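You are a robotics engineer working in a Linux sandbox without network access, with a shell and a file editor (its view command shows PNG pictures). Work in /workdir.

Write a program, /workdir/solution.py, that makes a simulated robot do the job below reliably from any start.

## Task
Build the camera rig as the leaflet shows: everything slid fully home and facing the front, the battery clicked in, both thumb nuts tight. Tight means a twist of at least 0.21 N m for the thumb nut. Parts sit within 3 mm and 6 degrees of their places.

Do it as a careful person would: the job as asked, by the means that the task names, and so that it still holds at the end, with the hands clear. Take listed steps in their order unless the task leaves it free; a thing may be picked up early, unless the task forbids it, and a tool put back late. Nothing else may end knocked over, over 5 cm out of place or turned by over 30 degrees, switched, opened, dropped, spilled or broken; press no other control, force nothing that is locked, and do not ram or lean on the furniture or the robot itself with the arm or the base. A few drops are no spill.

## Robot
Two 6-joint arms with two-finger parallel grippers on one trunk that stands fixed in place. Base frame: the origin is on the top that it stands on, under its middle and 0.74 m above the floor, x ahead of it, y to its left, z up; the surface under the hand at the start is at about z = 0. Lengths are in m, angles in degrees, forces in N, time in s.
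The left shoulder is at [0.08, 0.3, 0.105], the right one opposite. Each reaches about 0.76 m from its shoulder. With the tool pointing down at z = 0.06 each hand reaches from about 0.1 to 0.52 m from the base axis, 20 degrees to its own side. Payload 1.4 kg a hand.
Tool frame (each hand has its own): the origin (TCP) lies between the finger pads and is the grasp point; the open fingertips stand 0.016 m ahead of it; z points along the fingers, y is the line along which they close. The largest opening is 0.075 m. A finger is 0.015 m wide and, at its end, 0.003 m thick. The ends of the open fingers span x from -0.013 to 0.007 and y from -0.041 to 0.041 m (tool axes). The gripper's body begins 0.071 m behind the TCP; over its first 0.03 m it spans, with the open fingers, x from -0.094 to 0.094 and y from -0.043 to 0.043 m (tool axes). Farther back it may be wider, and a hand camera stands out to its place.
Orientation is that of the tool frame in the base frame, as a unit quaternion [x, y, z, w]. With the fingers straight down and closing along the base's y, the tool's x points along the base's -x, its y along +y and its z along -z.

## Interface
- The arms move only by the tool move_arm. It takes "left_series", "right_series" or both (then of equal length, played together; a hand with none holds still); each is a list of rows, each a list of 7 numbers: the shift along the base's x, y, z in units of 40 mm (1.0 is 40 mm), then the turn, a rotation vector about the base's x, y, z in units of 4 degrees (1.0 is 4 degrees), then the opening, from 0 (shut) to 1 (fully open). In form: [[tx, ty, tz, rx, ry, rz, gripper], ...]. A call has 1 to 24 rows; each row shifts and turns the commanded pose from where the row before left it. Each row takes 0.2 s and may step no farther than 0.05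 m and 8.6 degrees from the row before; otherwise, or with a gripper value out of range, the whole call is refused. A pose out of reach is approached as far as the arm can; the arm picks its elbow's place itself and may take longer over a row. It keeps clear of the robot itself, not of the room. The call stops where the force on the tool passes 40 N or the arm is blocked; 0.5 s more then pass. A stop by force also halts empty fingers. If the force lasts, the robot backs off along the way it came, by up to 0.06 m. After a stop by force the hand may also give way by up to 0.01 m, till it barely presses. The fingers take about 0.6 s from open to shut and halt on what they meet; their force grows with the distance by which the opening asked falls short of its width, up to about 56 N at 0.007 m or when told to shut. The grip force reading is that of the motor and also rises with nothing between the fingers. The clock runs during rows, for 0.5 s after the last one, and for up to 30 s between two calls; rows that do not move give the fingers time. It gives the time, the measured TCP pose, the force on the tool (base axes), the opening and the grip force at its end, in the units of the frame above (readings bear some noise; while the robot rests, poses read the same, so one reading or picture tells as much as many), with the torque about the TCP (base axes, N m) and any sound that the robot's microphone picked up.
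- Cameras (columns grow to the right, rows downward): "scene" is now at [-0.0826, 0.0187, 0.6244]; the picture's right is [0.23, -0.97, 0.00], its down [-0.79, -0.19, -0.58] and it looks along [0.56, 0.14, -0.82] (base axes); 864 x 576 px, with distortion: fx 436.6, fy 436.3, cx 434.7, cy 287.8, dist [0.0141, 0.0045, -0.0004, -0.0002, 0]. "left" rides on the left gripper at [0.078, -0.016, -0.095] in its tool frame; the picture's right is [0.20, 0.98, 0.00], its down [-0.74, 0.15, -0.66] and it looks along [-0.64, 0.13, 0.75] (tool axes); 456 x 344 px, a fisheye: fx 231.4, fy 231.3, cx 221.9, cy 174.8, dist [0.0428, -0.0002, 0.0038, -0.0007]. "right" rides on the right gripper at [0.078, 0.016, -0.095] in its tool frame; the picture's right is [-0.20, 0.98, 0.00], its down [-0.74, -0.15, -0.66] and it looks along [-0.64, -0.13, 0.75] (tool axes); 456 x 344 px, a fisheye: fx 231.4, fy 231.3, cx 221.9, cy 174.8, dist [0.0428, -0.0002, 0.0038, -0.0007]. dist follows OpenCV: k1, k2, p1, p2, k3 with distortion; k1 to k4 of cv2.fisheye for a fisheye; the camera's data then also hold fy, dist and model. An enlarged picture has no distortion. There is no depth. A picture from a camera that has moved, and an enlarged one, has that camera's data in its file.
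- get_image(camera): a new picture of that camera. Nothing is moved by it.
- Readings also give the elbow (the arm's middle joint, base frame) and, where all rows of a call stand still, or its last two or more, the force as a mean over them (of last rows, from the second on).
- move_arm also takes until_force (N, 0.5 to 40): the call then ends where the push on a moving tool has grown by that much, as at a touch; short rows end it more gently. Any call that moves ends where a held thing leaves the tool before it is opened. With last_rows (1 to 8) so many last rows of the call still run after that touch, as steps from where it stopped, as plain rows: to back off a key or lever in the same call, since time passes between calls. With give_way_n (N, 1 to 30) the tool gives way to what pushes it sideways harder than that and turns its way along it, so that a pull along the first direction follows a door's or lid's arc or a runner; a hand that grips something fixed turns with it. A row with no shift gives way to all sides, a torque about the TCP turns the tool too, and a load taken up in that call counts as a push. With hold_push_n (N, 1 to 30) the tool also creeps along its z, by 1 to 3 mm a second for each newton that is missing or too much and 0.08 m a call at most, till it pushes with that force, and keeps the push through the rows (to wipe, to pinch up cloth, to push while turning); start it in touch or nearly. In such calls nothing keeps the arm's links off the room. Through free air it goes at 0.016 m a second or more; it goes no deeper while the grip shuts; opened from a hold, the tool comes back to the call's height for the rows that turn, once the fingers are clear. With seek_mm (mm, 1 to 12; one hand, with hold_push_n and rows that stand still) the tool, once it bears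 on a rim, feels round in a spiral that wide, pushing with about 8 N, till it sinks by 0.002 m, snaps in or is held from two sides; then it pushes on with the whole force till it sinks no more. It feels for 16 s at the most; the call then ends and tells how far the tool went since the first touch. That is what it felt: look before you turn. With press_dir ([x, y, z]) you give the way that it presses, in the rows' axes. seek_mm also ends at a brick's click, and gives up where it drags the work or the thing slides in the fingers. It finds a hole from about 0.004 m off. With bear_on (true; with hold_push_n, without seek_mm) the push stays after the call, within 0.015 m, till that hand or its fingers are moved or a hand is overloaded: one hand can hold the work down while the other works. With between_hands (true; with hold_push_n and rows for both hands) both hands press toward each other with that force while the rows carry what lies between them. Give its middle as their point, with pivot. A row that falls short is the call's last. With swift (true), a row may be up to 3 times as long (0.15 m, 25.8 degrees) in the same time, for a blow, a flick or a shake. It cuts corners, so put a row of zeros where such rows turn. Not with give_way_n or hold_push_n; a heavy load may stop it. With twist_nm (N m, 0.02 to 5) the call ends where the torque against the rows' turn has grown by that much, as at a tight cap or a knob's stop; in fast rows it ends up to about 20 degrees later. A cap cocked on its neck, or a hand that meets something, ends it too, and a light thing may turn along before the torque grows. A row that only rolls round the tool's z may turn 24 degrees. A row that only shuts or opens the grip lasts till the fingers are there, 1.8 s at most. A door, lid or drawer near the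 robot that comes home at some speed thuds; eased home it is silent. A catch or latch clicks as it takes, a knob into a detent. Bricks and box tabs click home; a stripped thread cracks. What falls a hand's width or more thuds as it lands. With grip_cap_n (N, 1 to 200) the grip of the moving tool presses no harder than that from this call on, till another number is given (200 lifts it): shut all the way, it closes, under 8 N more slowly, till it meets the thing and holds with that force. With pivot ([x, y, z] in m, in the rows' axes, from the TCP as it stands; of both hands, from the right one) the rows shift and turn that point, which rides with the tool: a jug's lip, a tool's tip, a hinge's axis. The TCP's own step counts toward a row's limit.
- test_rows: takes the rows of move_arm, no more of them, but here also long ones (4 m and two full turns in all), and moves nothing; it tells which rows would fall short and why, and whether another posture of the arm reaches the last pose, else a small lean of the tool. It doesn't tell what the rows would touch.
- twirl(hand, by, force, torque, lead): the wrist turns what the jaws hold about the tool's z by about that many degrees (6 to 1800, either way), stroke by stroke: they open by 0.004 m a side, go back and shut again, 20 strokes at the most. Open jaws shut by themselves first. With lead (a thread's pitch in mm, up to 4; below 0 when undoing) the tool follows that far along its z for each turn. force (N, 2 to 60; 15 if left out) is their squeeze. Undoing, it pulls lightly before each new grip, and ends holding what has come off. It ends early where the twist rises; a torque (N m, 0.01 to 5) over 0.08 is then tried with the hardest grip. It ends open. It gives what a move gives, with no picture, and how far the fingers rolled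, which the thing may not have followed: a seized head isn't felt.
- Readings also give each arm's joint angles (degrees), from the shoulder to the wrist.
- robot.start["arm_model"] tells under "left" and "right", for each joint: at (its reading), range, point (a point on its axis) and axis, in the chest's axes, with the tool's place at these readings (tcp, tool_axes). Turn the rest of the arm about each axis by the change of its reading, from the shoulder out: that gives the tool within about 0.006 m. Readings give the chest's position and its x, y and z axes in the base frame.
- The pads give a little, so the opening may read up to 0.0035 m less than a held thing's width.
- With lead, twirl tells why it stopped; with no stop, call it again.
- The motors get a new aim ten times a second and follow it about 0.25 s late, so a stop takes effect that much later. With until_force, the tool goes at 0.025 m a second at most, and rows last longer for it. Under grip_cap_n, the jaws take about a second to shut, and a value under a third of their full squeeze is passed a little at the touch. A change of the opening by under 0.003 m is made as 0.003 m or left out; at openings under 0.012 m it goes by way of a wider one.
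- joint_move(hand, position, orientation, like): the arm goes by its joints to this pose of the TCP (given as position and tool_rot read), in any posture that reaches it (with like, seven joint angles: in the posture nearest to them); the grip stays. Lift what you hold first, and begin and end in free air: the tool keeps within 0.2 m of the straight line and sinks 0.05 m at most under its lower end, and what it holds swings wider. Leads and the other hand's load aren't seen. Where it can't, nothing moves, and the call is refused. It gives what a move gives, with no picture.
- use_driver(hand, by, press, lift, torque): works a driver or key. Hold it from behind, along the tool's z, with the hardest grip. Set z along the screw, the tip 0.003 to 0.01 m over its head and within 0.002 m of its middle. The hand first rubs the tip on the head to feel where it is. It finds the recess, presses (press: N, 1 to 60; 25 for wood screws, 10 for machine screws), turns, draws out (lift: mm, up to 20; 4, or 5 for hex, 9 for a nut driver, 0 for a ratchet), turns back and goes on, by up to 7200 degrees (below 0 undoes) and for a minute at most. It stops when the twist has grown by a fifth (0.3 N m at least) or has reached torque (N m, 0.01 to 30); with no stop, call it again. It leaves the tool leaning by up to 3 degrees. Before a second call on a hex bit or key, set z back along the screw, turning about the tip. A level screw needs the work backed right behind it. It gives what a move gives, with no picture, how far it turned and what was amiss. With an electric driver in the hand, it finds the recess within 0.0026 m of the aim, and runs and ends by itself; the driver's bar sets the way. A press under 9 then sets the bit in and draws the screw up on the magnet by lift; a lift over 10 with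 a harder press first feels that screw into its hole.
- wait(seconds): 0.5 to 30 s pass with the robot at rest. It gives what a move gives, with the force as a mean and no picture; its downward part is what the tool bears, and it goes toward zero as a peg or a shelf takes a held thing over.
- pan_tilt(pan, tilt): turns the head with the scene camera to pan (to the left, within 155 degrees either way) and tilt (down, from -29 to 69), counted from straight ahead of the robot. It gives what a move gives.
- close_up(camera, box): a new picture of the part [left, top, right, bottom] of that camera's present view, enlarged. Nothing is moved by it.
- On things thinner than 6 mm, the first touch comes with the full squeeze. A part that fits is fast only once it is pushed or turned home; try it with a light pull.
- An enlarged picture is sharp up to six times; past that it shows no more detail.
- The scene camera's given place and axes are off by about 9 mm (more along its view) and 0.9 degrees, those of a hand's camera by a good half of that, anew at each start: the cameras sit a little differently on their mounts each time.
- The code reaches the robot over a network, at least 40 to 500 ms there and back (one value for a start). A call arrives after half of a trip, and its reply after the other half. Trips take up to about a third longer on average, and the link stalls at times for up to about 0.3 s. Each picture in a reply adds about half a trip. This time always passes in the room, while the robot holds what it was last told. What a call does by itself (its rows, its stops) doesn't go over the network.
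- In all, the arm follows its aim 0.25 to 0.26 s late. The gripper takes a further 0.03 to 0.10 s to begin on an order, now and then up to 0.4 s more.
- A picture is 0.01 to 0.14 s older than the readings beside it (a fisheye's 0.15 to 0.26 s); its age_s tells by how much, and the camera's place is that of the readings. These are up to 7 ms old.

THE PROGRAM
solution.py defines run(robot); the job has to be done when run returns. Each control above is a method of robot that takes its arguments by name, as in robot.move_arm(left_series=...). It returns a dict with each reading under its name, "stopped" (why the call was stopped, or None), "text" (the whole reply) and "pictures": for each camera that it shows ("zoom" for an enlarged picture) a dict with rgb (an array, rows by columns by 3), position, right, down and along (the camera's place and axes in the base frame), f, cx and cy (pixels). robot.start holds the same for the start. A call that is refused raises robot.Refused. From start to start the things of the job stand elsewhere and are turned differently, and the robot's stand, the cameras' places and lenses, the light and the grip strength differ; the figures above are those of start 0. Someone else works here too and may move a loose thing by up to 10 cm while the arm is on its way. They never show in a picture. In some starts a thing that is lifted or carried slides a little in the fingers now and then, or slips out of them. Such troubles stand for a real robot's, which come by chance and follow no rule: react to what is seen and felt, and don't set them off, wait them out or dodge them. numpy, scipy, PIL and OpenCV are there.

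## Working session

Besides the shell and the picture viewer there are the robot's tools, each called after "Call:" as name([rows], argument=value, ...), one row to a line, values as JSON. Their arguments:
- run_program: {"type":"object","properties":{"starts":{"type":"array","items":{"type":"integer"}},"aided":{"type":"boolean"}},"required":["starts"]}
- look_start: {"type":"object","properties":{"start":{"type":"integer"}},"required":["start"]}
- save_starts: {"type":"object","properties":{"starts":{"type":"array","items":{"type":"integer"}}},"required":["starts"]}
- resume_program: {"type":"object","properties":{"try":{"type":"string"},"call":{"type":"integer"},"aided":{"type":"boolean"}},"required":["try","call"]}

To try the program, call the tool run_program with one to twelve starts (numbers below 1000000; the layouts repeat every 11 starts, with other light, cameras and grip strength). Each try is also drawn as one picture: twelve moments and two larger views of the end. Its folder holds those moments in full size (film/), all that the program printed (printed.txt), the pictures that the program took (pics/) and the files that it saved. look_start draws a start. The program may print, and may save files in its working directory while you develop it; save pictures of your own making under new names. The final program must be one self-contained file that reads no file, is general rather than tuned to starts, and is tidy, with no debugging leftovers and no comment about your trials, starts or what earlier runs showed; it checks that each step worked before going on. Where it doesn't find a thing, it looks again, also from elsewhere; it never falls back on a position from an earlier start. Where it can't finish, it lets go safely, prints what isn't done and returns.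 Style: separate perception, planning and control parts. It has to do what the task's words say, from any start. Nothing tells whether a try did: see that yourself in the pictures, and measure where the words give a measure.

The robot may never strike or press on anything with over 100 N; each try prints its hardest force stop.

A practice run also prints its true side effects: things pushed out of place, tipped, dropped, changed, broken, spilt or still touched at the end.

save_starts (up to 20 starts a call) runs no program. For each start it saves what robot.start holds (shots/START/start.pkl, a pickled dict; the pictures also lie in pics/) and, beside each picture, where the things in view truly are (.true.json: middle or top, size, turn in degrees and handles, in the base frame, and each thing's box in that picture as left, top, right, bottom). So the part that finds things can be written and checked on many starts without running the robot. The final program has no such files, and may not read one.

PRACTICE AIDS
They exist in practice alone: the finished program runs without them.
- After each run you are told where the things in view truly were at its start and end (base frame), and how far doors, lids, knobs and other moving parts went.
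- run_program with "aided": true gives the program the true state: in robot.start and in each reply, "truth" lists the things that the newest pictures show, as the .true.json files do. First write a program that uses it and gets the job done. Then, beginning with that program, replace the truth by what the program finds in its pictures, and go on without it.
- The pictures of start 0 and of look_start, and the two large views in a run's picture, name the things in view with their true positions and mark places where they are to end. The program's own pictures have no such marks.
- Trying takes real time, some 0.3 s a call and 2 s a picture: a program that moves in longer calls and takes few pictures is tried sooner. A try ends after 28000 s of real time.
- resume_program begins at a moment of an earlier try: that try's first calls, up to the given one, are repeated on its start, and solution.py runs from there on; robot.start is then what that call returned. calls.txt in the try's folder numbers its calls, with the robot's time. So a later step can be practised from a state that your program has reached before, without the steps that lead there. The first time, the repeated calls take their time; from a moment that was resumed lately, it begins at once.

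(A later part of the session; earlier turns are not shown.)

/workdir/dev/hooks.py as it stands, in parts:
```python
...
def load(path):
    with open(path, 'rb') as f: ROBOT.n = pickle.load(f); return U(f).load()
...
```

```bash
cd /workdir; cat src/i_control.py src/j_skills.py; cat dev/hooks.py dev/m3.py dev/build.py
```

```text
# =====================================================================================
# Control: moving a soft arm with friction in its joints
# =====================================================================================

class Trouble(Exception):
    """A step did not work; it may be tried anew."""


class Driver:
    """Moves one arm. Postures are those that the joints should read; the commands lie beyond them."""

    STIFFNESS = np.array([80.0, 80, 80, 5, 5, 5])
    FRICTION = np.array([0.25, 0.45, 0.55, 0.52, 0.42, 0.35]) * DEG
    SCATTER = np.array([0.12, 0.15, 0.15, 0.07, 0.07, 0.07]) * DEG
    ROWS = 24

    def __init__(self, world, arm):
        self.world, self.robot, self.arm, self.kinematics = world, world.robot, arm, arm.kinematics
        self.command, self.opening, self.squeeze = arm.q.copy(), WIDEST, None
        self.lean, self.sag, self.friction = np.zeros(6), np.zeros(6), self.FRICTION.copy()
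        self.sounds = ""

    def rows(self, commands):
        """Rows of move_arm through some commanded postures, split where they are too long."""
        rows, before = [], self.kinematics.tool(self.command)
        for q in commands:
            q = np.clip(q, self.kinematics.low + 0.3 * DEG, self.kinematics.high - 0.3 * DEG)
            q[2] = max(q[2], 17 * DEG)
            distance, angle = pose_gap(before, self.kinematics.tool(q))
            count = int(max(distance / 0.045, angle / (7.5 * DEG))) + 1
            for T in self.kinematics.tool(np.linspace(self.command, q, count + 1)[1:]):
                rows.append([*(T[:3, 3] - before[:3, 3]) / 0.04, *rotvec(T[:3, :3] @ before[:3, :3].T) / (4 * DEG),
                             self.opening / WIDEST])
                before = T
            self.command = q
        return np.array(rows).tolist()

    def send(self, commands, **options):
        rows = self.rows(commands)
        for first in range(0, len(rows), self.ROWS):
            reply = self.robot.move_arm(**{self.arm.hand + "_series": rows[first:first + self.ROWS]}, **options)
            self.world.read(reply)
            self.reply = reply
            if reply["stopped"]:
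                self.command, self.lean = self.arm.q.copy(), np.zeros(6)
                raise Trouble(f"the {self.arm.hand} arm was stopped: {reply['stopped']}")

    def give(self, q, force, point, moment=np.zeros(3)):
        """How far the commands must lie beyond a posture for the hand to exert a force at a point of the tool."""
        lever = self.kinematics.tool(q)[:3, :3] @ point
        return self.kinematics.jacobian(q).T @ np.concatenate([force, np.cross(lever, force) + moment]) / self.STIFFNESS

    def bearing(self, q):
        """The part of the command that carries the load."""
        load = self.arm.load
        if load is None:
            return self.sag
        return self.sag + self.give(q, 9.81 * HANDLINGS[load.kind].mass * Z, apply(load.local, load.model.centre))

    def commands(self, postures):
        found, before = [], self.arm.q
        for q in postures:
            self.lean = np.clip(self.lean + (q - before) / (0.15 * DEG), -1, 1)
            found.append(q + self.lean * self.friction + self.bearing(q))
            before = q
        return found

    def follow(self, postures, free=True):
        """Passes through postures, one a row. In free air it learns from where the joints come to rest."""
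        start, commands = self.arm.q, self.commands(postures)
        self.send(commands + commands[-1:])
        miss = postures[-1] - self.arm.q
        self.log(start, postures, free)
        if free:
            moved = (np.abs(self.lean) > 0.99) & ((np.abs(self.arm.q - start) > 0.1 * DEG) | (len(postures) > 6))
            lesson = np.clip(miss, -0.6 * DEG, 0.6 * DEG) * moved
            self.sag += np.array([0.4, 0.4, 0.4, 0.7, 0.7, 0.7]) * lesson
            self.friction = np.clip(self.friction + 0.15 * lesson * self.lean, 0.6 * self.FRICTION, 1.8 * self.FRICTION)
        return miss

    def trim(self, point, target, way, tolerance, tries=5):
        """Brings a point of the tool onto the line through a target, with the two joints that do it most finely."""
        across = np.eye(3) - np.outer(way, way)
        for _ in range(tries):
            T = self.arm.tool.pose()
            miss = across @ (target - apply(T, point))
            if np.linalg.norm(miss) < tolerance:
                return True
            jacobian = self.kinematics.jacobian(self.arm.q)
            moves = jacobian[:3] + np.cross(jacobian[3:].T, T[:3, :3] @ point).T
            options = []
            for pair in map(list, itertools.combinations(range(5), 2)):
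                step = np.zeros(6)
                step[pair] = np.linalg.lstsq(across @ moves[:, pair], miss, rcond=None)[0]
                step *= np.linalg.norm(across @ moves, axis=0) * np.abs(step) > 0.4 * tolerance
                scatter = np.linalg.norm(across @ moves * self.SCATTER * (step != 0))
                options.append((math.hypot(scatter, np.linalg.norm(across @ moves @ step - miss), 0.3 * way @ moves @ step,
                                           0.03 * np.linalg.norm(jacobian[3:] @ step)), step))
            step = min(options, key=lambda option: option[0])[1]
            self.lean = np.where(step != 0, np.sign(step), self.lean)
            command = np.where(step != 0, self.arm.q + step + self.lean * self.friction + self.bearing(self.arm.q), self.command)
            start = self.arm.q
            self.send([command] * 2)
            self.sag += (step != 0) * np.clip(start + step - self.arm.q, -0.5 * DEG, 0.5 * DEG) * [0.4, 0.4, 0.4, 0.8, 0.8, 0]
            self.say('     trim', np.round(miss / MM, 1).tolist(), np.round(step / DEG, 2).tolist(), np.round((self.arm.q - start) / DEG, 2).tolist())
        return False

    def press(self, postures, force, point, ramp=2):
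        """Passes through postures while the hand exerts a force (base axes) at a point of the tool."""
        postures = [postures[0]] * (ramp - 1) + list(postures)
        commands = [command + min(1, (i + 1) / ramp) * self.give(q, force, point)
                    for i, (q, command) in enumerate(zip(postures, self.commands(postures)))]
        self.send(commands + commands[-1:])

    def relax(self):
        """Takes the force off where the hand stands."""
        self.lean = np.zeros(6)
        self.send([self.arm.q + self.bearing(self.arm.q)] * 2)

    def exerted(self):
        """The force and the moment about the TCP that the give of the joints tells."""
        torques = self.STIFFNESS * (self.command - self.bearing(self.arm.q) - self.arm.q)
        return np.linalg.solve(self.kinematics.jacobian(self.arm.q).T, torques)

    def posture(self, T):
        q, room = self.arm.posture_for(T)
        if np.min(room) < 0:
            raise Trouble(f"a pose is out of the {self.arm.hand} arm's reach")
        return q

    def line(self, goal, step=8 * MM, start=None):
        """Postures along the straight way to a true tool pose."""
        start = self.arm.true_tool(self.arm.q) if start is None else start
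        distance, angle = pose_gap(start, goal)
        count = int(max(distance, 0.15 * angle) / step) + 1
        return self.posture(np.array([blend(start, goal, (i + 1) / count) for i in range(count)]))

    def glide(self, goal, step=8 * MM, free=True):
        return self.follow(self.line(goal, step), free)

    def space(self, without=()):
        load = self.arm.load
        return Space(self.arm, self.world.obstacles(self.arm, without), self.world.wall, self.opening,
                     None if load is None else (load.model, load.local))

    def travel(self, goal):
        """Goes through free space to a posture, the slower the nearer it is to something."""
        space = self.space()
        way = Router(space, self.arm.q, goal).find() or Router(space, self.arm.q, goal, 0.01).find()
        if way is None:
            raise Trouble(f"there is no free way for the {self.arm.hand} arm")
        postures = []
        for a, b in zip(way, way[1:]):
            fine = between(a, b, 4 * MM)
            along = stride(a, fine)
            pace = np.clip(4 * MM + 0.7 * space.clearance(fine), 6 * MM, 0.04)
            pace[[0, -1]] = np.minimum(pace[[0, -1]], 0.01)
            pace = np.sqrt((pace ** 2 + 0.012 * np.abs(along[:, None] - along)).min(1))
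            times = np.concatenate([[0], np.cumsum(np.diff(along) / pace[1:])])
            shares = np.interp(np.linspace(0, times[-1], int(times[-1]) + 2)[1:], times, np.linspace(0, 1, len(fine)))
            postures += list(a + shares[:, None] * (b - a))
        if np.abs(self.follow(postures)).max() > 3 * DEG:
            raise Trouble(f"the {self.arm.hand} arm has met something")

    def set_fingers(self, opening, squeeze=None):
        self.opening = opening
        options = {} if squeeze in (None, self.squeeze) else {"grip_cap_n": squeeze}
        self.squeeze = squeeze or self.squeeze
        self.send([self.command] * 3, **options)

    def park(self):
        """Folds the arm away to its own side."""
        space = self.space()
        postures = np.array([[-self.kinematics.sign * swing, -25, 100, 75, 0, 0] for swing in (110, 125, 95, 140)]) * DEG
        goal = postures[space.clearance(postures).argmax()]
        if stride(goal, self.arm.q) > 0.05:
            self.travel(goal)


# =====================================================================================
# Control: the skills
# =====================================================================================

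class Worker:
    """Takes, puts down and fits things."""

    def __init__(self, world):
        self.world = world
        self.drivers = {arm: Driver(world, arm) for arm in world.arms}

    def use(self, arm):
        """An arm's driver, once the other arm is out of its way."""
        for other, driver in self.drivers.items():
            if other is not arm:
                driver.park()
        return self.drivers[arm]

    def pick(self, leg):
        world, body, arm, grasp = self.world, leg.body, leg.arm, leg.grasp
        driver, handling = self.use(arm), HANDLINGS[body.kind]
        body.relabel(leg.symmetry)
        leg = leg._replace(symmetry=np.eye(4))

        def aim(back):
            return body.pose() @ grasp.tool @ shift(z=-back)

        driver.opening = grasp.pinch.opening()
        driver.travel(driver.posture(aim(0.045)))
        for back in (0.02, 0.0):
            body.loosen(spread_of(np.array([0.5, 0.5, 0]), np.array([0, 0, 0.5])))
            if not world.look_at(arm.camera, body).good:
                raise Trouble(f"the {body.kind} is not where it was")
            driver.glide(aim(back))
        if pose_gap(arm.tool.pose(), aim(0))[0] > 1.5 * MM:
            driver.glide(aim(0))
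        self.log('at grasp', pose_twist(inv(aim(0)) @ arm.tool.pose()))
        driver.set_fingers(0.0, handling.squeeze)
        self.log('width', arm.width, grasp.pinch.width, driver.reply[arm.hand + '_grasp_force'])
        if abs(arm.width - grasp.pinch.width * MM) > 5 * MM:
            raise Trouble(f"the fingers have missed the {body.kind}")
        lift = pose(lift_of(arm, body.kind, body.pose()))
        self.take(arm, body, grasp)
        driver.glide(lift @ arm.tool.pose(), free=False)
        self.check_load(arm)

    def take(self, arm, body, grasp):
        """The thing now rides in the fingers, which have centred it."""
        body.attach(arm.tool)
        arm.load = body
        pads = grasp.tool @ pose(grasp.pinch.contact())
        body.loosen(spread_of(np.array([0.7, 3, 0.7]), np.array([3, 2, 3]) * (1 + 3 * grasp.skewed)), pads)
        body.expect(arm.tool, inv(grasp.tool), spread_of(np.array([50, 0.3, 50]), np.array([1, 50, 1]) * (1 + 20 * grasp.skewed)), pads)

    def check_load(self, arm):
        body = arm.load
        seen = self.world.look_at(arm.camera, body)
        self.log('in hand', seen.score, pose_twist(inv(seen.seen) @ body.pose_in(arm.camera)), np.sqrt(np.diag(body.doubt(arm.tool))))

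    def tool_for(self, arm, T):
        """The tool's pose that gives its load this pose."""
        return T @ inv(arm.load.local)

    def let_go(self, arm, parent, gap=12 * MM):
        driver, body = self.drivers[arm], arm.load
        body.attach(parent)
        arm.load = None
        opening = min(WIDEST, arm.width + gap)
        driver.opening = opening
        driver.follow([arm.q] * 3, free=False)
        driver.glide(arm.tool.pose() @ shift(z=-0.035), free=False)

    def put(self, arm, goal):
        driver, body = self.drivers[arm], arm.load
        driver.travel(driver.posture(self.tool_for(arm, pose(lift_of(arm, body.kind, goal)) @ goal)))
        self.check_load(arm)
        self.world.look_at(self.world.scene, body)
        driver.glide(self.tool_for(arm, shift(z=4 * MM) @ goal))
        driver.glide(self.tool_for(arm, shift(z=-2 * MM) @ goal), 3 * MM, free=False)
        self.log('put', pose_twist(inv(goal) @ body.pose()))
        self.let_go(arm, None)
        body.loosen(spread_of(2, 3), pose(body.model.centre))
        level = pose(rotation=body.pose()[:3, :3].T)
        body.expect(None, goal, spread_of(np.array([50, 50, 0.2]), np.array([0.2, 0.2, 50])), pose(body.model.centre) @ level)
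        if not self.world.look_at(arm.camera, body).good:
            raise Trouble(f"the {body.kind} does not stand as it was put down")

    def fetch(self, body, joint, host):
        """Gets a thing into a hand in a grasp that can fit it."""
        for _ in range(5):
            leg = plan_leg(self.world, body, joint, host)
            if leg is None:
                raise Trouble(f"no grasp takes the {body.kind} to its seat")
            self.log('leg', leg.body.kind, self.world.note)
            self.pick(leg)
            if leg.goal is None:
                return leg
            self.put(leg.arm, leg.goal)
        raise Trouble(f"the {body.kind} does not come into a fitting grasp")

    def family(self, body):
        """A thing and all that it is fitted on, from the stand up."""
        return ([] if body.parent is None else self.family(body.parent)) + [body]

    def study(self, arm, host, centre, radius):
        """Looks at the load and its host, with the hand's camera and from the head."""
        bodies = self.family(host) + [arm.load]
        return [self.world.look(camera, bodies, centre, radius) for camera in (arm.camera, self.world.scene)]

    def insert(self, leg, joint, host):
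        world, arm, body = self.world, leg.arm, leg.body
        driver = self.drivers[arm]
        symmetry = self.seat_symmetry(leg, joint, host)

        def aim(T):
            return self.tool_for(arm, host.pose() @ T @ symmetry)

        def error():
            return pose_twist(inv(joint.at(0)) @ body.pose_in(host) @ inv(symmetry))

        def rel(tag):
            self.log(tag, error(), 'F', np.round(host.pose()[:3, :3].T @ driver.reply[arm.hand + '_contact_force'], 1))

        tip = np.array(joint.tip) * MM
        point = lambda: apply(body.local @ inv(symmetry), tip)
        driver.travel(driver.posture(aim(joint.entry(0.012))))
        self.check_load(arm)
        world.look(arm.camera, self.family(host) + [body])
        self.study(arm, host, apply(host.pose() @ joint.entry(0.006), tip), 0.06)
        driver.glide(aim(joint.entry(0.004)))
        self.study(arm, host, apply(host.pose() @ joint.entry(0.002), tip), 0.04)
        rel('hover')
        self.log('doubt', np.sqrt(np.diag(body.doubt(host))))
        way, travel = host.pose()[:3, :3] @ joint.way, joint.travel * MM
        if joint.shoe:
            driver.glide(aim(joint.entry(-MM)), 2 * MM, free=False)
            rel('down')
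            driver.press(driver.line(aim(joint.entry(0))), -1.5 * Z, point())
            rel('pressed')
            driver.press(driver.line(aim(joint.at(-0.002)), 3 * MM), -1.0 * Z + 1.0 * way, point(), 1)
            rel('slid')
        else:
            for attempt in range(6):
                driver.trim(point(), apply(host.pose() @ joint.at(0), tip), way, 0.9 * MM, 3)
                rel('trimmed')
                driver.glide(aim(joint.at(travel - 0.005)), 3 * MM, free=False)
                rel('peck')
                if -error()[:3] @ joint.way < travel - 0.002:
                    break
                self.study(arm, host, apply(host.pose() @ joint.entry(0.002), tip), 0.04)
                rel('looked')
                driver.glide(aim(joint.entry(0.004)))
            else:
                raise Trouble("not in")
            driver.glide(aim(joint.at(-0.002)), 5 * MM, free=False)
            rel('in')
        for force in joint.forces:
            if -error()[:3] @ joint.way < 0.5 * MM:
                break
            driver.press([arm.q], force * way, point())
            rel(f'push {force}')
            driver.relax()
            rel('relaxed')
        self.let_go(arm, host)
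        body.relabel(inv(symmetry))
        symmetry = np.eye(4)
        body.loosen(spread_of(1.5, 1.5), pose(body.model.centre))
        for camera in (arm.camera, world.scene):
            world.look(camera, self.family(body), body.centre(), body.model.radius + 0.03)
        rel('free')
        body.fitted = True

    def seat_symmetry(self, leg, joint, host):
        transfer = Transfer(self.world, leg.body, [leg.grasp._replace(tool=inv(leg.body.local))])
        sites = transfer.at_seat(joint, host)[self.world.arms.index(leg.arm)]
        if not np.isfinite(transfer.least([sites])):
            raise Trouble(f"the {leg.body.kind} cannot be fitted as it is held")
        return sites.symmetry(0, 0)


# ---- development hooks ----
import pickle, io, os, sys, time, json
np.set_printoptions(precision=2, suppress=True, linewidth=200)
class Counted:
    def __init__(s, robot, n=0): s.r = robot; s.n = n; s.start = robot.start; s.Refused = robot.Refused; s.truth = {}; s.last = None
    def __getattr__(s, name):
        f = getattr(s.r, name)
        def g(**k):
            r = f(**k); s.n += 1; s.last = r
            if r.get('truth'): s.truth = r['truth']
            if name != 'close_up' and name != 'get_image':
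                t = r.get('text', '')
                extra = [l for l in t.split('\n') if any(w in l.lower() for w in ('sound', 'heard', 'click', 'thud', 'slip', 'short'))]
                if extra: say('   text:', ' | '.join(extra)[:300])
            return r
        return g
ROBOT = None
LOG = open('log.txt', 'w')
def fmt(a):
    if isinstance(a, np.ndarray) and a.shape == (6,): return '[' + ' '.join(f'{v:.1f}' for v in a / spread_of(1, 1)) + ']'
    if isinstance(a, (float, np.floating)): return f'{a:.4g}'
    return str(a)
def say(*a): LOG.write(f'{ROBOT.n if ROBOT else 0} ' + ' '.join(map(fmt, a)) + '\n'); LOG.flush()
Worker.log = lambda s, *a: say(*a)
Driver.say = lambda s, *a: say(*a)
def _follow(s, start, postures, free):
    L = s.arm.load
    with open('follow.pkl', 'ab') as f: pickle.dump(dict(hand=s.arm.hand, start=start, postures=np.array(postures), free=free, q=s.arm.q, command=s.command, lean=s.lean.copy(), sag=s.sag.copy(), load=L and L.kind, unit=None if L is None else s.give(s.arm.q, 9.81 * Z, apply(L.local, L.model.centre)), g=s.arm.links.gravity(s.arm.q)), f)
Driver.log = _follow
SHARED = {**{'M' + k: v for k, v in MODELS.items()}, **{'H' + k: v for k, v in HANDLINGS.items()}}
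class P(pickle.Pickler):
    def persistent_id(s, o):
        if isinstance(o, Counted): return 'robot'
        if isinstance(o, type) and globals().get(o.__name__) is o and o.__module__ == World.__module__: return 'C' + o.__name__
        if isinstance(o, (Model, Handling)): return next(k for k, v in SHARED.items() if v is o)
class U(pickle.Unpickler):
    def persistent_load(s, k): return ROBOT if k == 'robot' else globals()[k[1:]] if k[0] == 'C' else SHARED[k]
def _gs(s): return {**s.__dict__, 'rgb': None, '_levels': []}
View.__getstate__ = _gs
def save(state, tag):
    with open(f'state_{tag.replace(" ", "_")}.pkl', 'wb') as f: pickle.dump(ROBOT.n, f); P(f).dump(state)
    say('SAVED', tag)
def load(path):
    with open(path, 'rb') as f: ROBOT.n = pickle.load(f); return U(f).load()
_init = Sighting.__init__
SHOTS = [0]
def _sight(s, world, view, camera, frame, pieces, leeway=None):
    _init(s, world, view, camera, frame, pieces, leeway)
    name = getattr(frame, 'kind', 'tool')
    if s.length > 0 and CFG.get('draw', 1):
        cams, poses = s.fit.place(s.fit.x); e = Edges(view, cams[0], s.fit.models, poses, s.fit.wanted, 3, 1500)
        if not hasattr(view, 'ov'): view.ov = (255 * (view.rgb[:, :, ::-1] / 255.) ** .6).astype('u1').copy(); view.n = ROBOT.n
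        for x, y in np.rint(e.pixels).astype(int):
            if 0 <= y < view.ov.shape[0] and 0 <= x < view.ov.shape[1]: view.ov[y, x] = (255, 0, 255) if s.good else (0, 255, 255)
        cv2.imwrite(f'ov{view.n:04d}.jpg', view.ov, [1, 90])
    say('     see', camera.name[0], name, f'{s.score:.2f} {s.length*1e3:.0f}mm', s.fit.x, '' if s.good else 'BAD')
Sighting.__init__ = _sight
def kind_of(n): return {'leaflet': 'easel'}.get(n.split()[-1], n.split()[-1])
def truth_world(robot):
    w = World(robot); tr = robot.start['truth']; tr = tr['things'] if isinstance(tr, dict) else tr
    st = next(t for t in tr if 'stand' in t['name'])
    lay = min(LAYOUTS.values(), key=lambda l: np.linalg.norm(np.array(l[0]['centre']) - st['centre']))
    for t in lay:
        n = kind_of(t['name']); T = flat_pose(*t['centre'][:2], t['yaw'] * DEG, .005 if n == 'filter' else 0)
        if t['tilt']: T = T @ rest(n, LYING)
        b = w.add(n, T, spread_of(0.1, 0.1)); b.loosen(spread_of(np.array([1.5, 1.5, 0]), np.array([0, 0, 1])), pose(rotation=T[:3, :3].T))
        if n == 'easel': w.wall = np.r_[-T[:3, 1], T[:3, 1] @ T[:3, 3] + .2]
    w.on_table = np.array([b.pose()[:2, 3] for b in w.bodies] + [a.kinematics.base[:2] for a in w.arms])
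    return w
def truth_of(body):
    tr = ROBOT.truth; tr = tr['things'] if isinstance(tr, dict) else tr
    c = [t for t in tr if kind_of(t['name']) == body.kind]
    return min(c, key=lambda t: np.linalg.norm(body.centre() - t['centre'])) if c else None
def run(robot):
    global ROBOT
    ROBOT = Counted(robot)
    if 'state' in CFG:
        k = load('/workdir/runs/' + CFG['state']); w = k.world
    else:
        w = truth_world(ROBOT); k = Worker(w)
        for a in w.arms: w.find_mount(a)
        for d in k.drivers.values(): d.park()
        stand = w.of_kind('stand')[0]; w.face(stand.centre())
        for b in [stand] + [b for b in w.bodies if b.kind in ('camera', 'bar', 'light', 'holder', 'battery')]: w.look_at(w.scene, b)
        k.done = []; save(k, 'start')
    for j in JOINTS:
        if j.name in k.done or j.name in CFG.get('skip', ()): continue
        say('=====', j.name)
        host = w.of_kind(j.host)[0]
        body = min((b for b in w.of_kind(j.kind) if not b.fitted), key=lambda b: np.linalg.norm(b.centre() - apply(host.pose(), np.array(j.seat) * MM)))
        try:
            k.insert(k.fetch(body, j, host), j, host)
        except Trouble as e:
            say('TROUBLE', e); print(j.name, e); return
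        say('truth', truth_of(body), truth_of(w.of_kind('stand')[0]))
        k.done.append(j.name); save(k, j.name)
        if j.name == CFG.get('until'): break
import sys,glob,json
main=sys.argv[1]; cfg=dict(a.split('=',1) for a in sys.argv[2:])
for k,v in cfg.items():
    try: cfg[k]=eval(v)
    except Exception: pass
s=''.join(open(f).read() for f in sorted(glob.glob('src/*.py')))
s+='\nCFG = '+repr(cfg)+'\nLAYOUTS = '+repr(json.load(open('dev/layouts.json')))+'\n'+open('dev/hooks.py').read()+open(main).read()
compile(s,'solution.py','exec'); open('solution.py','w').write(s)
```

```bash
cd /workdir; cat dev/lg.sh; ls runs/013_start9 | grep -v '^ov' ; grep -v ' see ' runs/013_start9/log.txt | sed -n 1,80p | cut -c1-200
```

```text
#!/bin/bash
for r in runs/$1*; do echo $r; grep -vE "  see.*[^D]$|SAVED|in hand|doubt|at grasp|width|trim \[" $r/log.txt | sed -E "s/'size.*'yaw'/'yaw'/; s/, 'foot_top_z//; s/'name': //g" | cut -c1-170; done
calls.txt
film
film.png
follow.pkl
log.txt
pics
printed.txt
solution.py
state_battery.pkl
state_camera.pkl
state_hood.pkl
state_start.pkl
14 SAVED start
14 ===== camera
14 leg camera [('l', (0, -15, 39.5), False, 50, 0.5), ('l', (0, -15, 39.5), False, 49, 0.5)]
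20 at grasp [0.2 -0.2 -0.3 -0.2 0.1 0.2]
21 width 0.0432 44.2 53
23 in hand 1.185 [0.1 0.1 0.1 -0.4 -0.0 0.2] [0.4 0.7 0.5 0.4 0.3 0.4]
26 in hand 1.199 [-0.0 0.1 -0.0 -0.1 -0.0 0.1] [0.3 0.6 0.4 0.3 0.3 0.3]
32 hover [0.7 -46.6 1.0 -0.3 -0.2 0.1] F [-0.1  2.3 -2.6]
32 doubt [0.3 0.3 0.3 0.2 0.1 0.2]
33 down [-0.9 -45.0 0.3 0.2 0.1 0.3] F [-0.6 -0.1 -0.5]
34 pressed [-0.1 -45.6 -0.1 0.2 -0.0 0.1] F [-0.3  1.2 -2.5]
35 slid [-0.5 0.7 0.7 0.5 -0.1 -0.0] F [ 0.1 -9.  -0. ]
39 free [-0.7 -0.0 0.5 -0.0 0.3 0.1] F [1.  1.9 0.7]
39 truth {'name': 'compact camera', 'centre': [0.389, 0.101, 0.075], 'size': [0.1, 0.078, 0.07], 'yaw': -133.0, 'tilt': 0, 'foot_top_z': [0.04, 0.11]} {'name': 'rig stand', 'centre': [0.397, 0.092, 0.
39 SAVED camera
39 ===== battery
39 leg battery [('l', (0, 0, 37.5), False, 20, 0.1), ('l', (0, 0, 37.5), False, 19, 0.6)]
45 at grasp [0.4 0.1 0.3 -0.1 0.1 -0.2]
46 width 0.0331 34 36.5
48 in hand 1.149 [0.2 -0.7 0.2 -1.9 -0.2 0.2] [0.4 0.7 0.6 0.7 0.6 0.7]
51 in hand 1.099 [0.1 0.0 0.1 -0.2 -0.0 0.1] [0.4 0.6 0.5 0.5 0.5 0.6]
57 hover [0.2 1.7 33.3 0.4 0.2 0.0] F [0.6 0.4 0.7]
57 doubt [0.3 0.3 0.4 0.3 0.3 0.4]
58      trim [-1.1, 1.3, 0.0] [0.0, 0.0, 0.0, 0.33, 0.13, 0.0] [0.01, 0.18, 0.46, 0.51, 0.33, -0.01]
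59      trim [1.8, -2.2, -0.0] [0.0, 0.0, 0.0, -0.54, -0.21, 0.0] [-0.05, 0.13, -0.15, -0.99, -0.25, 0.1]
60      trim [-2.3, 1.6, 0.0] [0.0, 0.0, 0.0, 0.56, -0.0, 0.0] [0.05, 0.02, 0.14, 0.77, -0.11, 0.11]
61      trim [1.4, -0.7, -0.0] [0.0, 0.0, 0.0, -0.31, 0.07, 0.0] [-0.03, -0.11, 0.29, -0.39, 0.18, -0.11]
62      trim [0.5, -0.8, -0.0] [0.0, 0.0, 0.0, -0.17, -0.09, 0.0] [-0.02, 0.07, -0.13, -0.19, -0.05, -0.03]
62 trimmed [-0.2 0.6 28.5 -0.3 0.2 0.0] F [ 0.3 -1.6 -0.7]
63 peck [0.2 0.6 19.4 -0.3 -0.0 -0.0] F [-0.1  4.6  2.1]
64 in [0.4 0.8 10.7 1.3 0.2 0.0] F [-0.5  1.9  5.7]
65 push 2 [0.2 0.6 10.9 1.5 0.3 0.0] F [-0.3  3.9  3.7]
66 relaxed [0.1 0.8 11.0 1.5 0.3 0.1] F [-0.3 -1.8 -1. ]
67 push 4 [-0.1 0.4 10.4 1.4 0.4 0.1] F [ 0.6 -3.1  1.4]
68 relaxed [0.2 0.8 10.8 1.5 0.3 0.0] F [-0.3 -0.7 -0.7]
69 push 6 [-0.0 0.2 10.2 1.4 0.3 0.2] F [-0.7 -1.2  4.7]
70 relaxed [0.2 0.8 10.7 1.4 0.3 0.0] F [ 0.5 -3.  -1. ]
74 free [-0.0 0.4 10.3 0.4 0.1 -0.1] F [ 1.1 -0.  -2.3]
74 truth {'name': 'camera battery', 'centre': [0.382, 0.068, 0.114], 'size': [0.034, 0.016, 0.043], 'yaw': -134.0, 'tilt': 1, 'foot_top_z': [0.092, 0.136]} {'name': 'rig stand', 'centre': [0.397, 0.09
74 SAVED battery
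74 ===== hood
74 leg grip [('l', (0, 0, 48), False, 50, 0.5), ('l', (0, 0, 48), False, 50, 0.5)]
81 at grasp [-0.4 2.1 0.6 0.0 -0.1 -0.0]
82 width 0.0283 29 53
84 in hand 1.072 [0.1 0.4 0.2 0.7 -0.2 -0.0] [0.4 1.0 0.5 1.0 0.4 1.0]
88 in hand 0.8981 [-0.1 -0.0 0.0 0.0 0.0 -0.0] [0.3 0.8 0.4 0.8 0.3 1.0]
91 put [-2.0 -0.5 0.5 -0.1 0.4 -0.1]
94 leg hood [('l', (0, 0, 38), False, 60, 1.9), ('l', (0, 0, 38), False, 59, 0.7)]
102 at grasp [-0.8 -1.4 -1.2 0.3 -0.1 0.2]
103 width 0.0552 56 36.4
105 in hand 1.293 [0.1 1.7 0.3 0.6 -0.2 0.2] [0.3 0.6 0.4 0.5 0.4 0.5]
109 in hand 1.215 [-0.0 0.1 0.0 0.1 -0.0 0.1] [0.3 0.5 0.4 0.4 0.3 0.4]
115 hover [-0.1 -19.9 -2.9 -0.2 -0.0 0.0] F [ 0.6 -3.1 -1.7]
115 doubt [0.3 0.3 0.3 0.2 0.2 0.3]
116      trim [-0.1, -0.1, 2.9] [0.0, -0.67, 0.0, 0.27, 0.0, 0.0] [0.02, -0.06, -0.2, 0.11, -0.03, 0.02]
117      trim [-0.2, -0.2, 1.4] [0.0, 0.0, 0.0, -0.39, -0.24, 0.0] [0.09, -0.31, -0.02, -0.34, -0.21, -0.2]
118      trim [0.0, 0.0, -1.8] [0.0, 0.0, 0.0, 0.49, 0.2, 0.0] [-0.08, -0.07, 0.05, 0.03, 0.16, 0.01]
119      trim [-0.3, -0.3, -1.6] [0.0, 0.0, 0.0, 0.48, 0.06, 0.0] [0.06, 0.02, -0.07, 0.6, 0.13, -0.02]
119 trimmed [-0.1 -19.6 -0.1 0.0 -0.0 0.2] F [0.6 0.3 0.1]
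120 peck [0.2 -12.2 -0.6 -0.1 -0.1 -0.1] F [-0.6 -2.9 -1.7]
121 in [0.1 -0.2 0.2 -0.2 -0.3 0.1] F [ 1.6 -8.7  1.7]
125 free [0.1 -0.5 -0.8 0.2 -0.4 0.4] F [-0.5  3.1  1.4]
125 truth {'name': 'lens hood', 'centre': [0.363, 0.125, 0.079], 'size': [0.056, 0.03, 0.05], 'yaw': -133.0, 'tilt': 0, 'foot_top_z': [0.054, 0.104]} {'name': 'rig stand', 'centre': [0.397, 0.092, 0.0
125 SAVED hood
```

View /workdir/out/leaf.png

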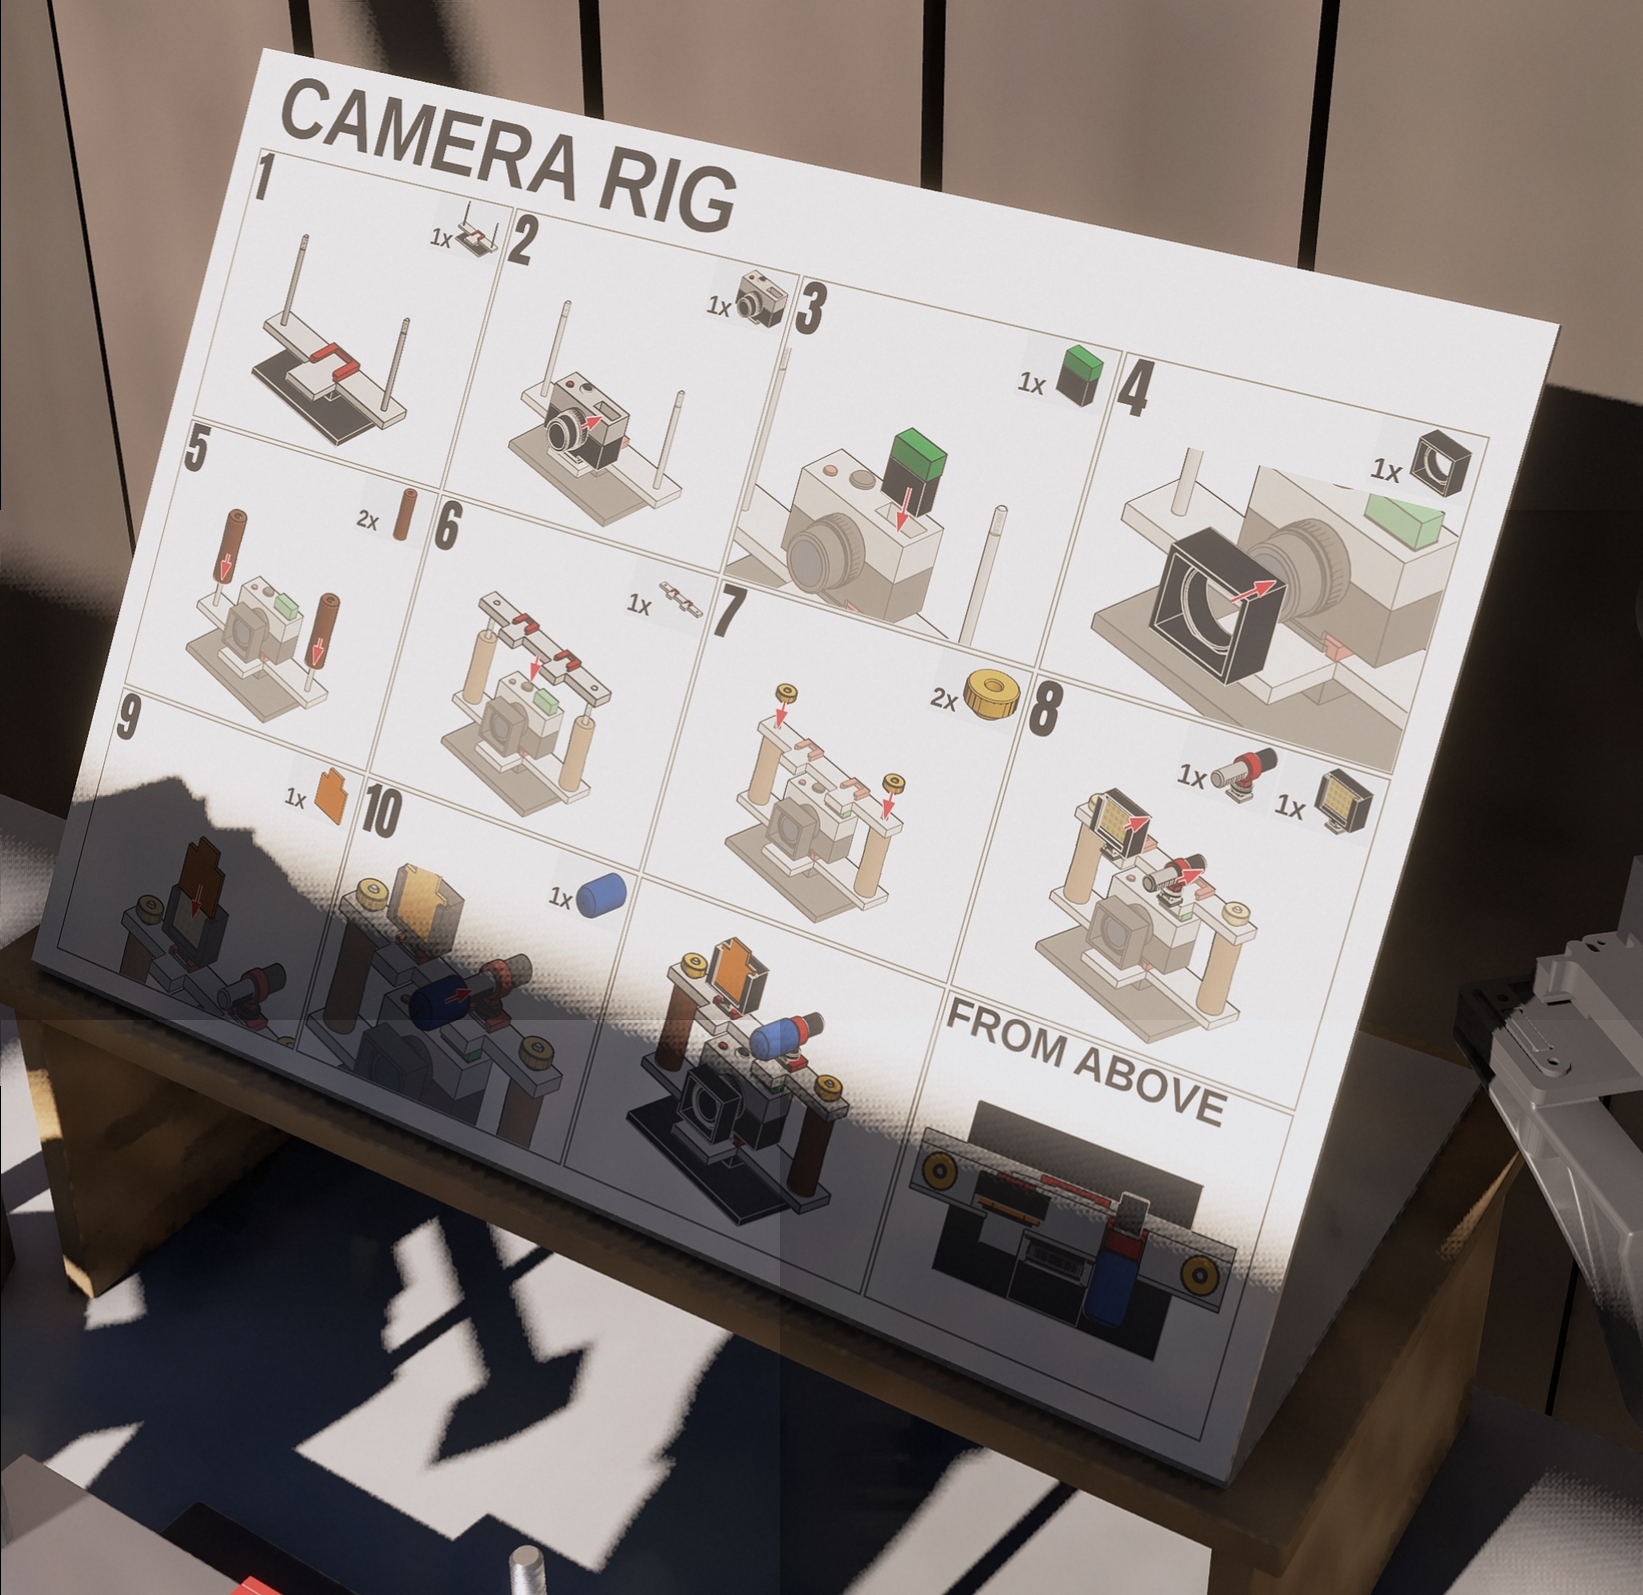

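```bash
cd /workdir; grep -v ' see ' runs/014_start9/log.txt | sed -n 1,40p | cut -c1-200; sed -n 60,80p runs/014_start9/calls.txt | cut -c1-250; python3 - <<'E'
import pickle
s=pickle.load(open('shots/0/start.pkl','rb'))
print(s.keys()); print(s.get('text'))
E
```

```text
39 ===== battery
39 leg battery [('l', (0, 0, 37.5), False, 20, 0.1), ('l', (0, 0, 37.5), False, 19, 0.6)]
44 at grasp [-0.3 1.3 0.0 -0.1 -0.2 -0.3]
45 width 0.0331 34 36.2
47 in hand 1.167 [-0.1 -1.0 0.4 -2.1 0.2 0.6] [0.4 0.7 0.6 0.7 0.6 0.7]
50 in hand 1.112 [0.0 -0.1 0.0 -0.2 -0.0 0.3] [0.4 0.6 0.5 0.5 0.5 0.6]
56 hover [0.2 0.9 32.8 0.3 -0.0 0.2] F [-0.1 -0.4  1.1]
56 doubt [0.3 0.3 0.4 0.3 0.3 0.4]
57      trim [-0.5, 0.7, 0.0] [0.0, 0.0, 0.0, 0.17, 0.0, 0.0] [-0.12, 0.17, 0.33, 0.37, 0.18, -0.02]
58      trim [1.7, -1.6, -0.0] [-0.0, 0.0, 0.0, -0.45, 0.0, 0.0] [0.14, 0.23, -0.26, -0.25, -0.21, 0.15]
58 trimmed [0.3 0.1 29.7 -0.3 -0.1 0.1] F [ 0.8 -0.6 -0.5]
59 peck [0.0 0.7 19.4 -0.4 -0.0 -0.1] F [-0.2  4.4  1.9]
60 in [-0.3 0.5 10.8 0.9 0.3 -0.1] F [-1.   1.6  6.3]
61 push 9 [-0.1 -0.2 10.4 0.8 0.2 -0.1] F [-1.2  4.   8.9]
62 relaxed [-0.3 0.4 10.9 1.0 0.3 -0.0] F [ 0.1 -5.9 -2.5]
63 push 13 [0.0 -1.5 9.2 0.5 0.2 -0.0] F [ 0.3  0.2 10.1]
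64 relaxed [-0.2 0.4 10.6 0.9 0.2 0.1] F [-1.2  2.1  3.4]
65 push 17 [1.0 -2.8 8.0 0.1 -0.1 0.0] F [-0.5  0.7 13.6]
66 relaxed [0.8 0.5 10.0 0.8 -0.0 -0.0] F [ 1.  -2.9 -0.8]
67 push 22 [1.3 -4.7 5.5 -0.9 -0.2 0.2] F [-0.3  2.4 19.8]
68 relaxed [0.9 -0.1 8.8 0.3 -0.1 0.3] F [-0.5 -0.1  1.1]
69 push 28 [1.6 -5.6 1.3 -1.7 -0.4 0.3] F [-0.7  1.2 22. ]
70 relaxed [1.2 -0.1 8.3 -0.0 -0.2 0.3] F [ 0.7 -3.2  0.6]
74 free [0.1 0.1 8.5 1.0 -1.4 -0.1] F [ 1.2 -3.7 -3.8]
74 truth {'name': 'camera battery', 'centre': [0.382, 0.069, 0.113], 'size': [0.034, 0.016, 0.043], 'yaw': -134.0, 'tilt': 2, 'foot_top_z': [0.091, 0.135]} {'name': 'rig stand', 'centre': [0.397, 0.09
74 SAVED battery
74 ===== hood
74 leg grip [('l', (0, 0, 48), False, 50, 0.5), ('l', (0, 0, 48), False, 50, 0.5)]
80 at grasp [0.2 0.9 -0.3 0.1 0.0 0.1]
81 width 0.0283 29 52.7
83 in hand 1.082 [-0.1 0.3 0.1 0.6 0.1 -0.0] [0.4 1.0 0.5 1.0 0.4 1.0]
87 in hand 0.8731 [-0.1 0.2 0.0 0.3 0.0 0.0] [0.3 0.8 0.4 0.8 0.3 1.0]
90 put [-1.3 -0.5 0.2 -0.2 0.0 0.1]
93 leg hood [('l', (0, 0, 38), False, 60, 1.9), ('l', (0, 0, 38), False, 59, 0.7)]
102 at grasp [1.2 -0.8 -0.6 0.1 0.3 0.4]
103 width 0.0552 56 36.2
105 in hand 1.319 [0.1 0.2 0.5 0.1 -0.2 0.1] [0.3 0.6 0.4 0.5 0.4 0.5]
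109 in hand 1.226 [-0.0 0.1 0.0 0.1 -0.0 0.1] [0.3 0.5 0.4 0.4 0.3 0.4]
115 hover [1.9 -20.0 -2.9 -0.5 -0.3 0.2] F [-0.3 -2.6 -1.1]
115 doubt [0.3 0.3 0.3 0.2 0.2 0.2]
60 93.3 s move_arm
61 94.6 s move_arm
62 95.8 s move_arm
63 97.1 s move_arm
64 98.5 s move_arm
65 99.8 s move_arm
66 101.2 s move_arm
67 102.9 s move_arm
68 104.4 s move_arm
69 106.1 s move_arm
70 107.6 s move_arm
71 109.1 s move_arm
72 111.1 s move_arm
73 111.2 s close_up
74 111.7 s close_up
75 122.7 s move_arm
76 124.2 s move_arm
77 124.4 s close_up
78 126.3 s move_arm
79 126.5 s close_up
80 128.2 s move_arm
dict_keys(['stopped', 'text', 'clock', 'left_position', 'left_tool_rot', 'left_contact_force', 'left_ft_torque', 'left_gripper_width', 'left_grasp_force', 'left_joint angles', 'left_elbow', 'right_position', 'right_tool_rot', 'right_contact_force', 'right_ft_torque', 'right_gripper_width', 'right_grasp_force', 'right_joint angles', 'right_elbow', 'chest position', 'chest axes', 'head pan, tilt', 'pictures', 'arm_model'])
clock: 0.0
left_position: [0.3985, 0.295, 0.1148]
left_tool_rot: [0.0, 1.0, -0.004, -0.001]
left_contact_force: [0.5, 0.0, -1.0]
left_ft_torque: [0.0, -0.05, 0.0]
left_gripper_width: 0.075
left_grasp_force: 0.0
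left_joint angles: [0.5, 24.8, 0.0, 76.6, 78.7, 89.5, 0.5]
left_elbow: [0.191, 0.2991, 0.3449]
right_position: [0.379, -0.4048, 0.1276]
right_tool_rot: [0.002, 1.0, 0.003, -0.001]
right_contact_force: [0.4, 0.2, -0.5]
right_ft_torque: [0.0, -0.03, 0.0]
right_gripper_width: 0.075
right_grasp_force: 0.0
right_joint angles: [-16.3, 23.9, 0.0, 74.9, 81.3, 89.7, -16.1]
right_elbow: [0.1821, -0.3361, 0.3459]
chest position: [-0.0001, -0.0001, 0.1049]
chest axes: [[1.0, 0.0, 0.0], [0.0, 1.0, 0.0], [0.0, 0.0, 1.0]]
head pan, tilt: [13.6, 54.8]
```

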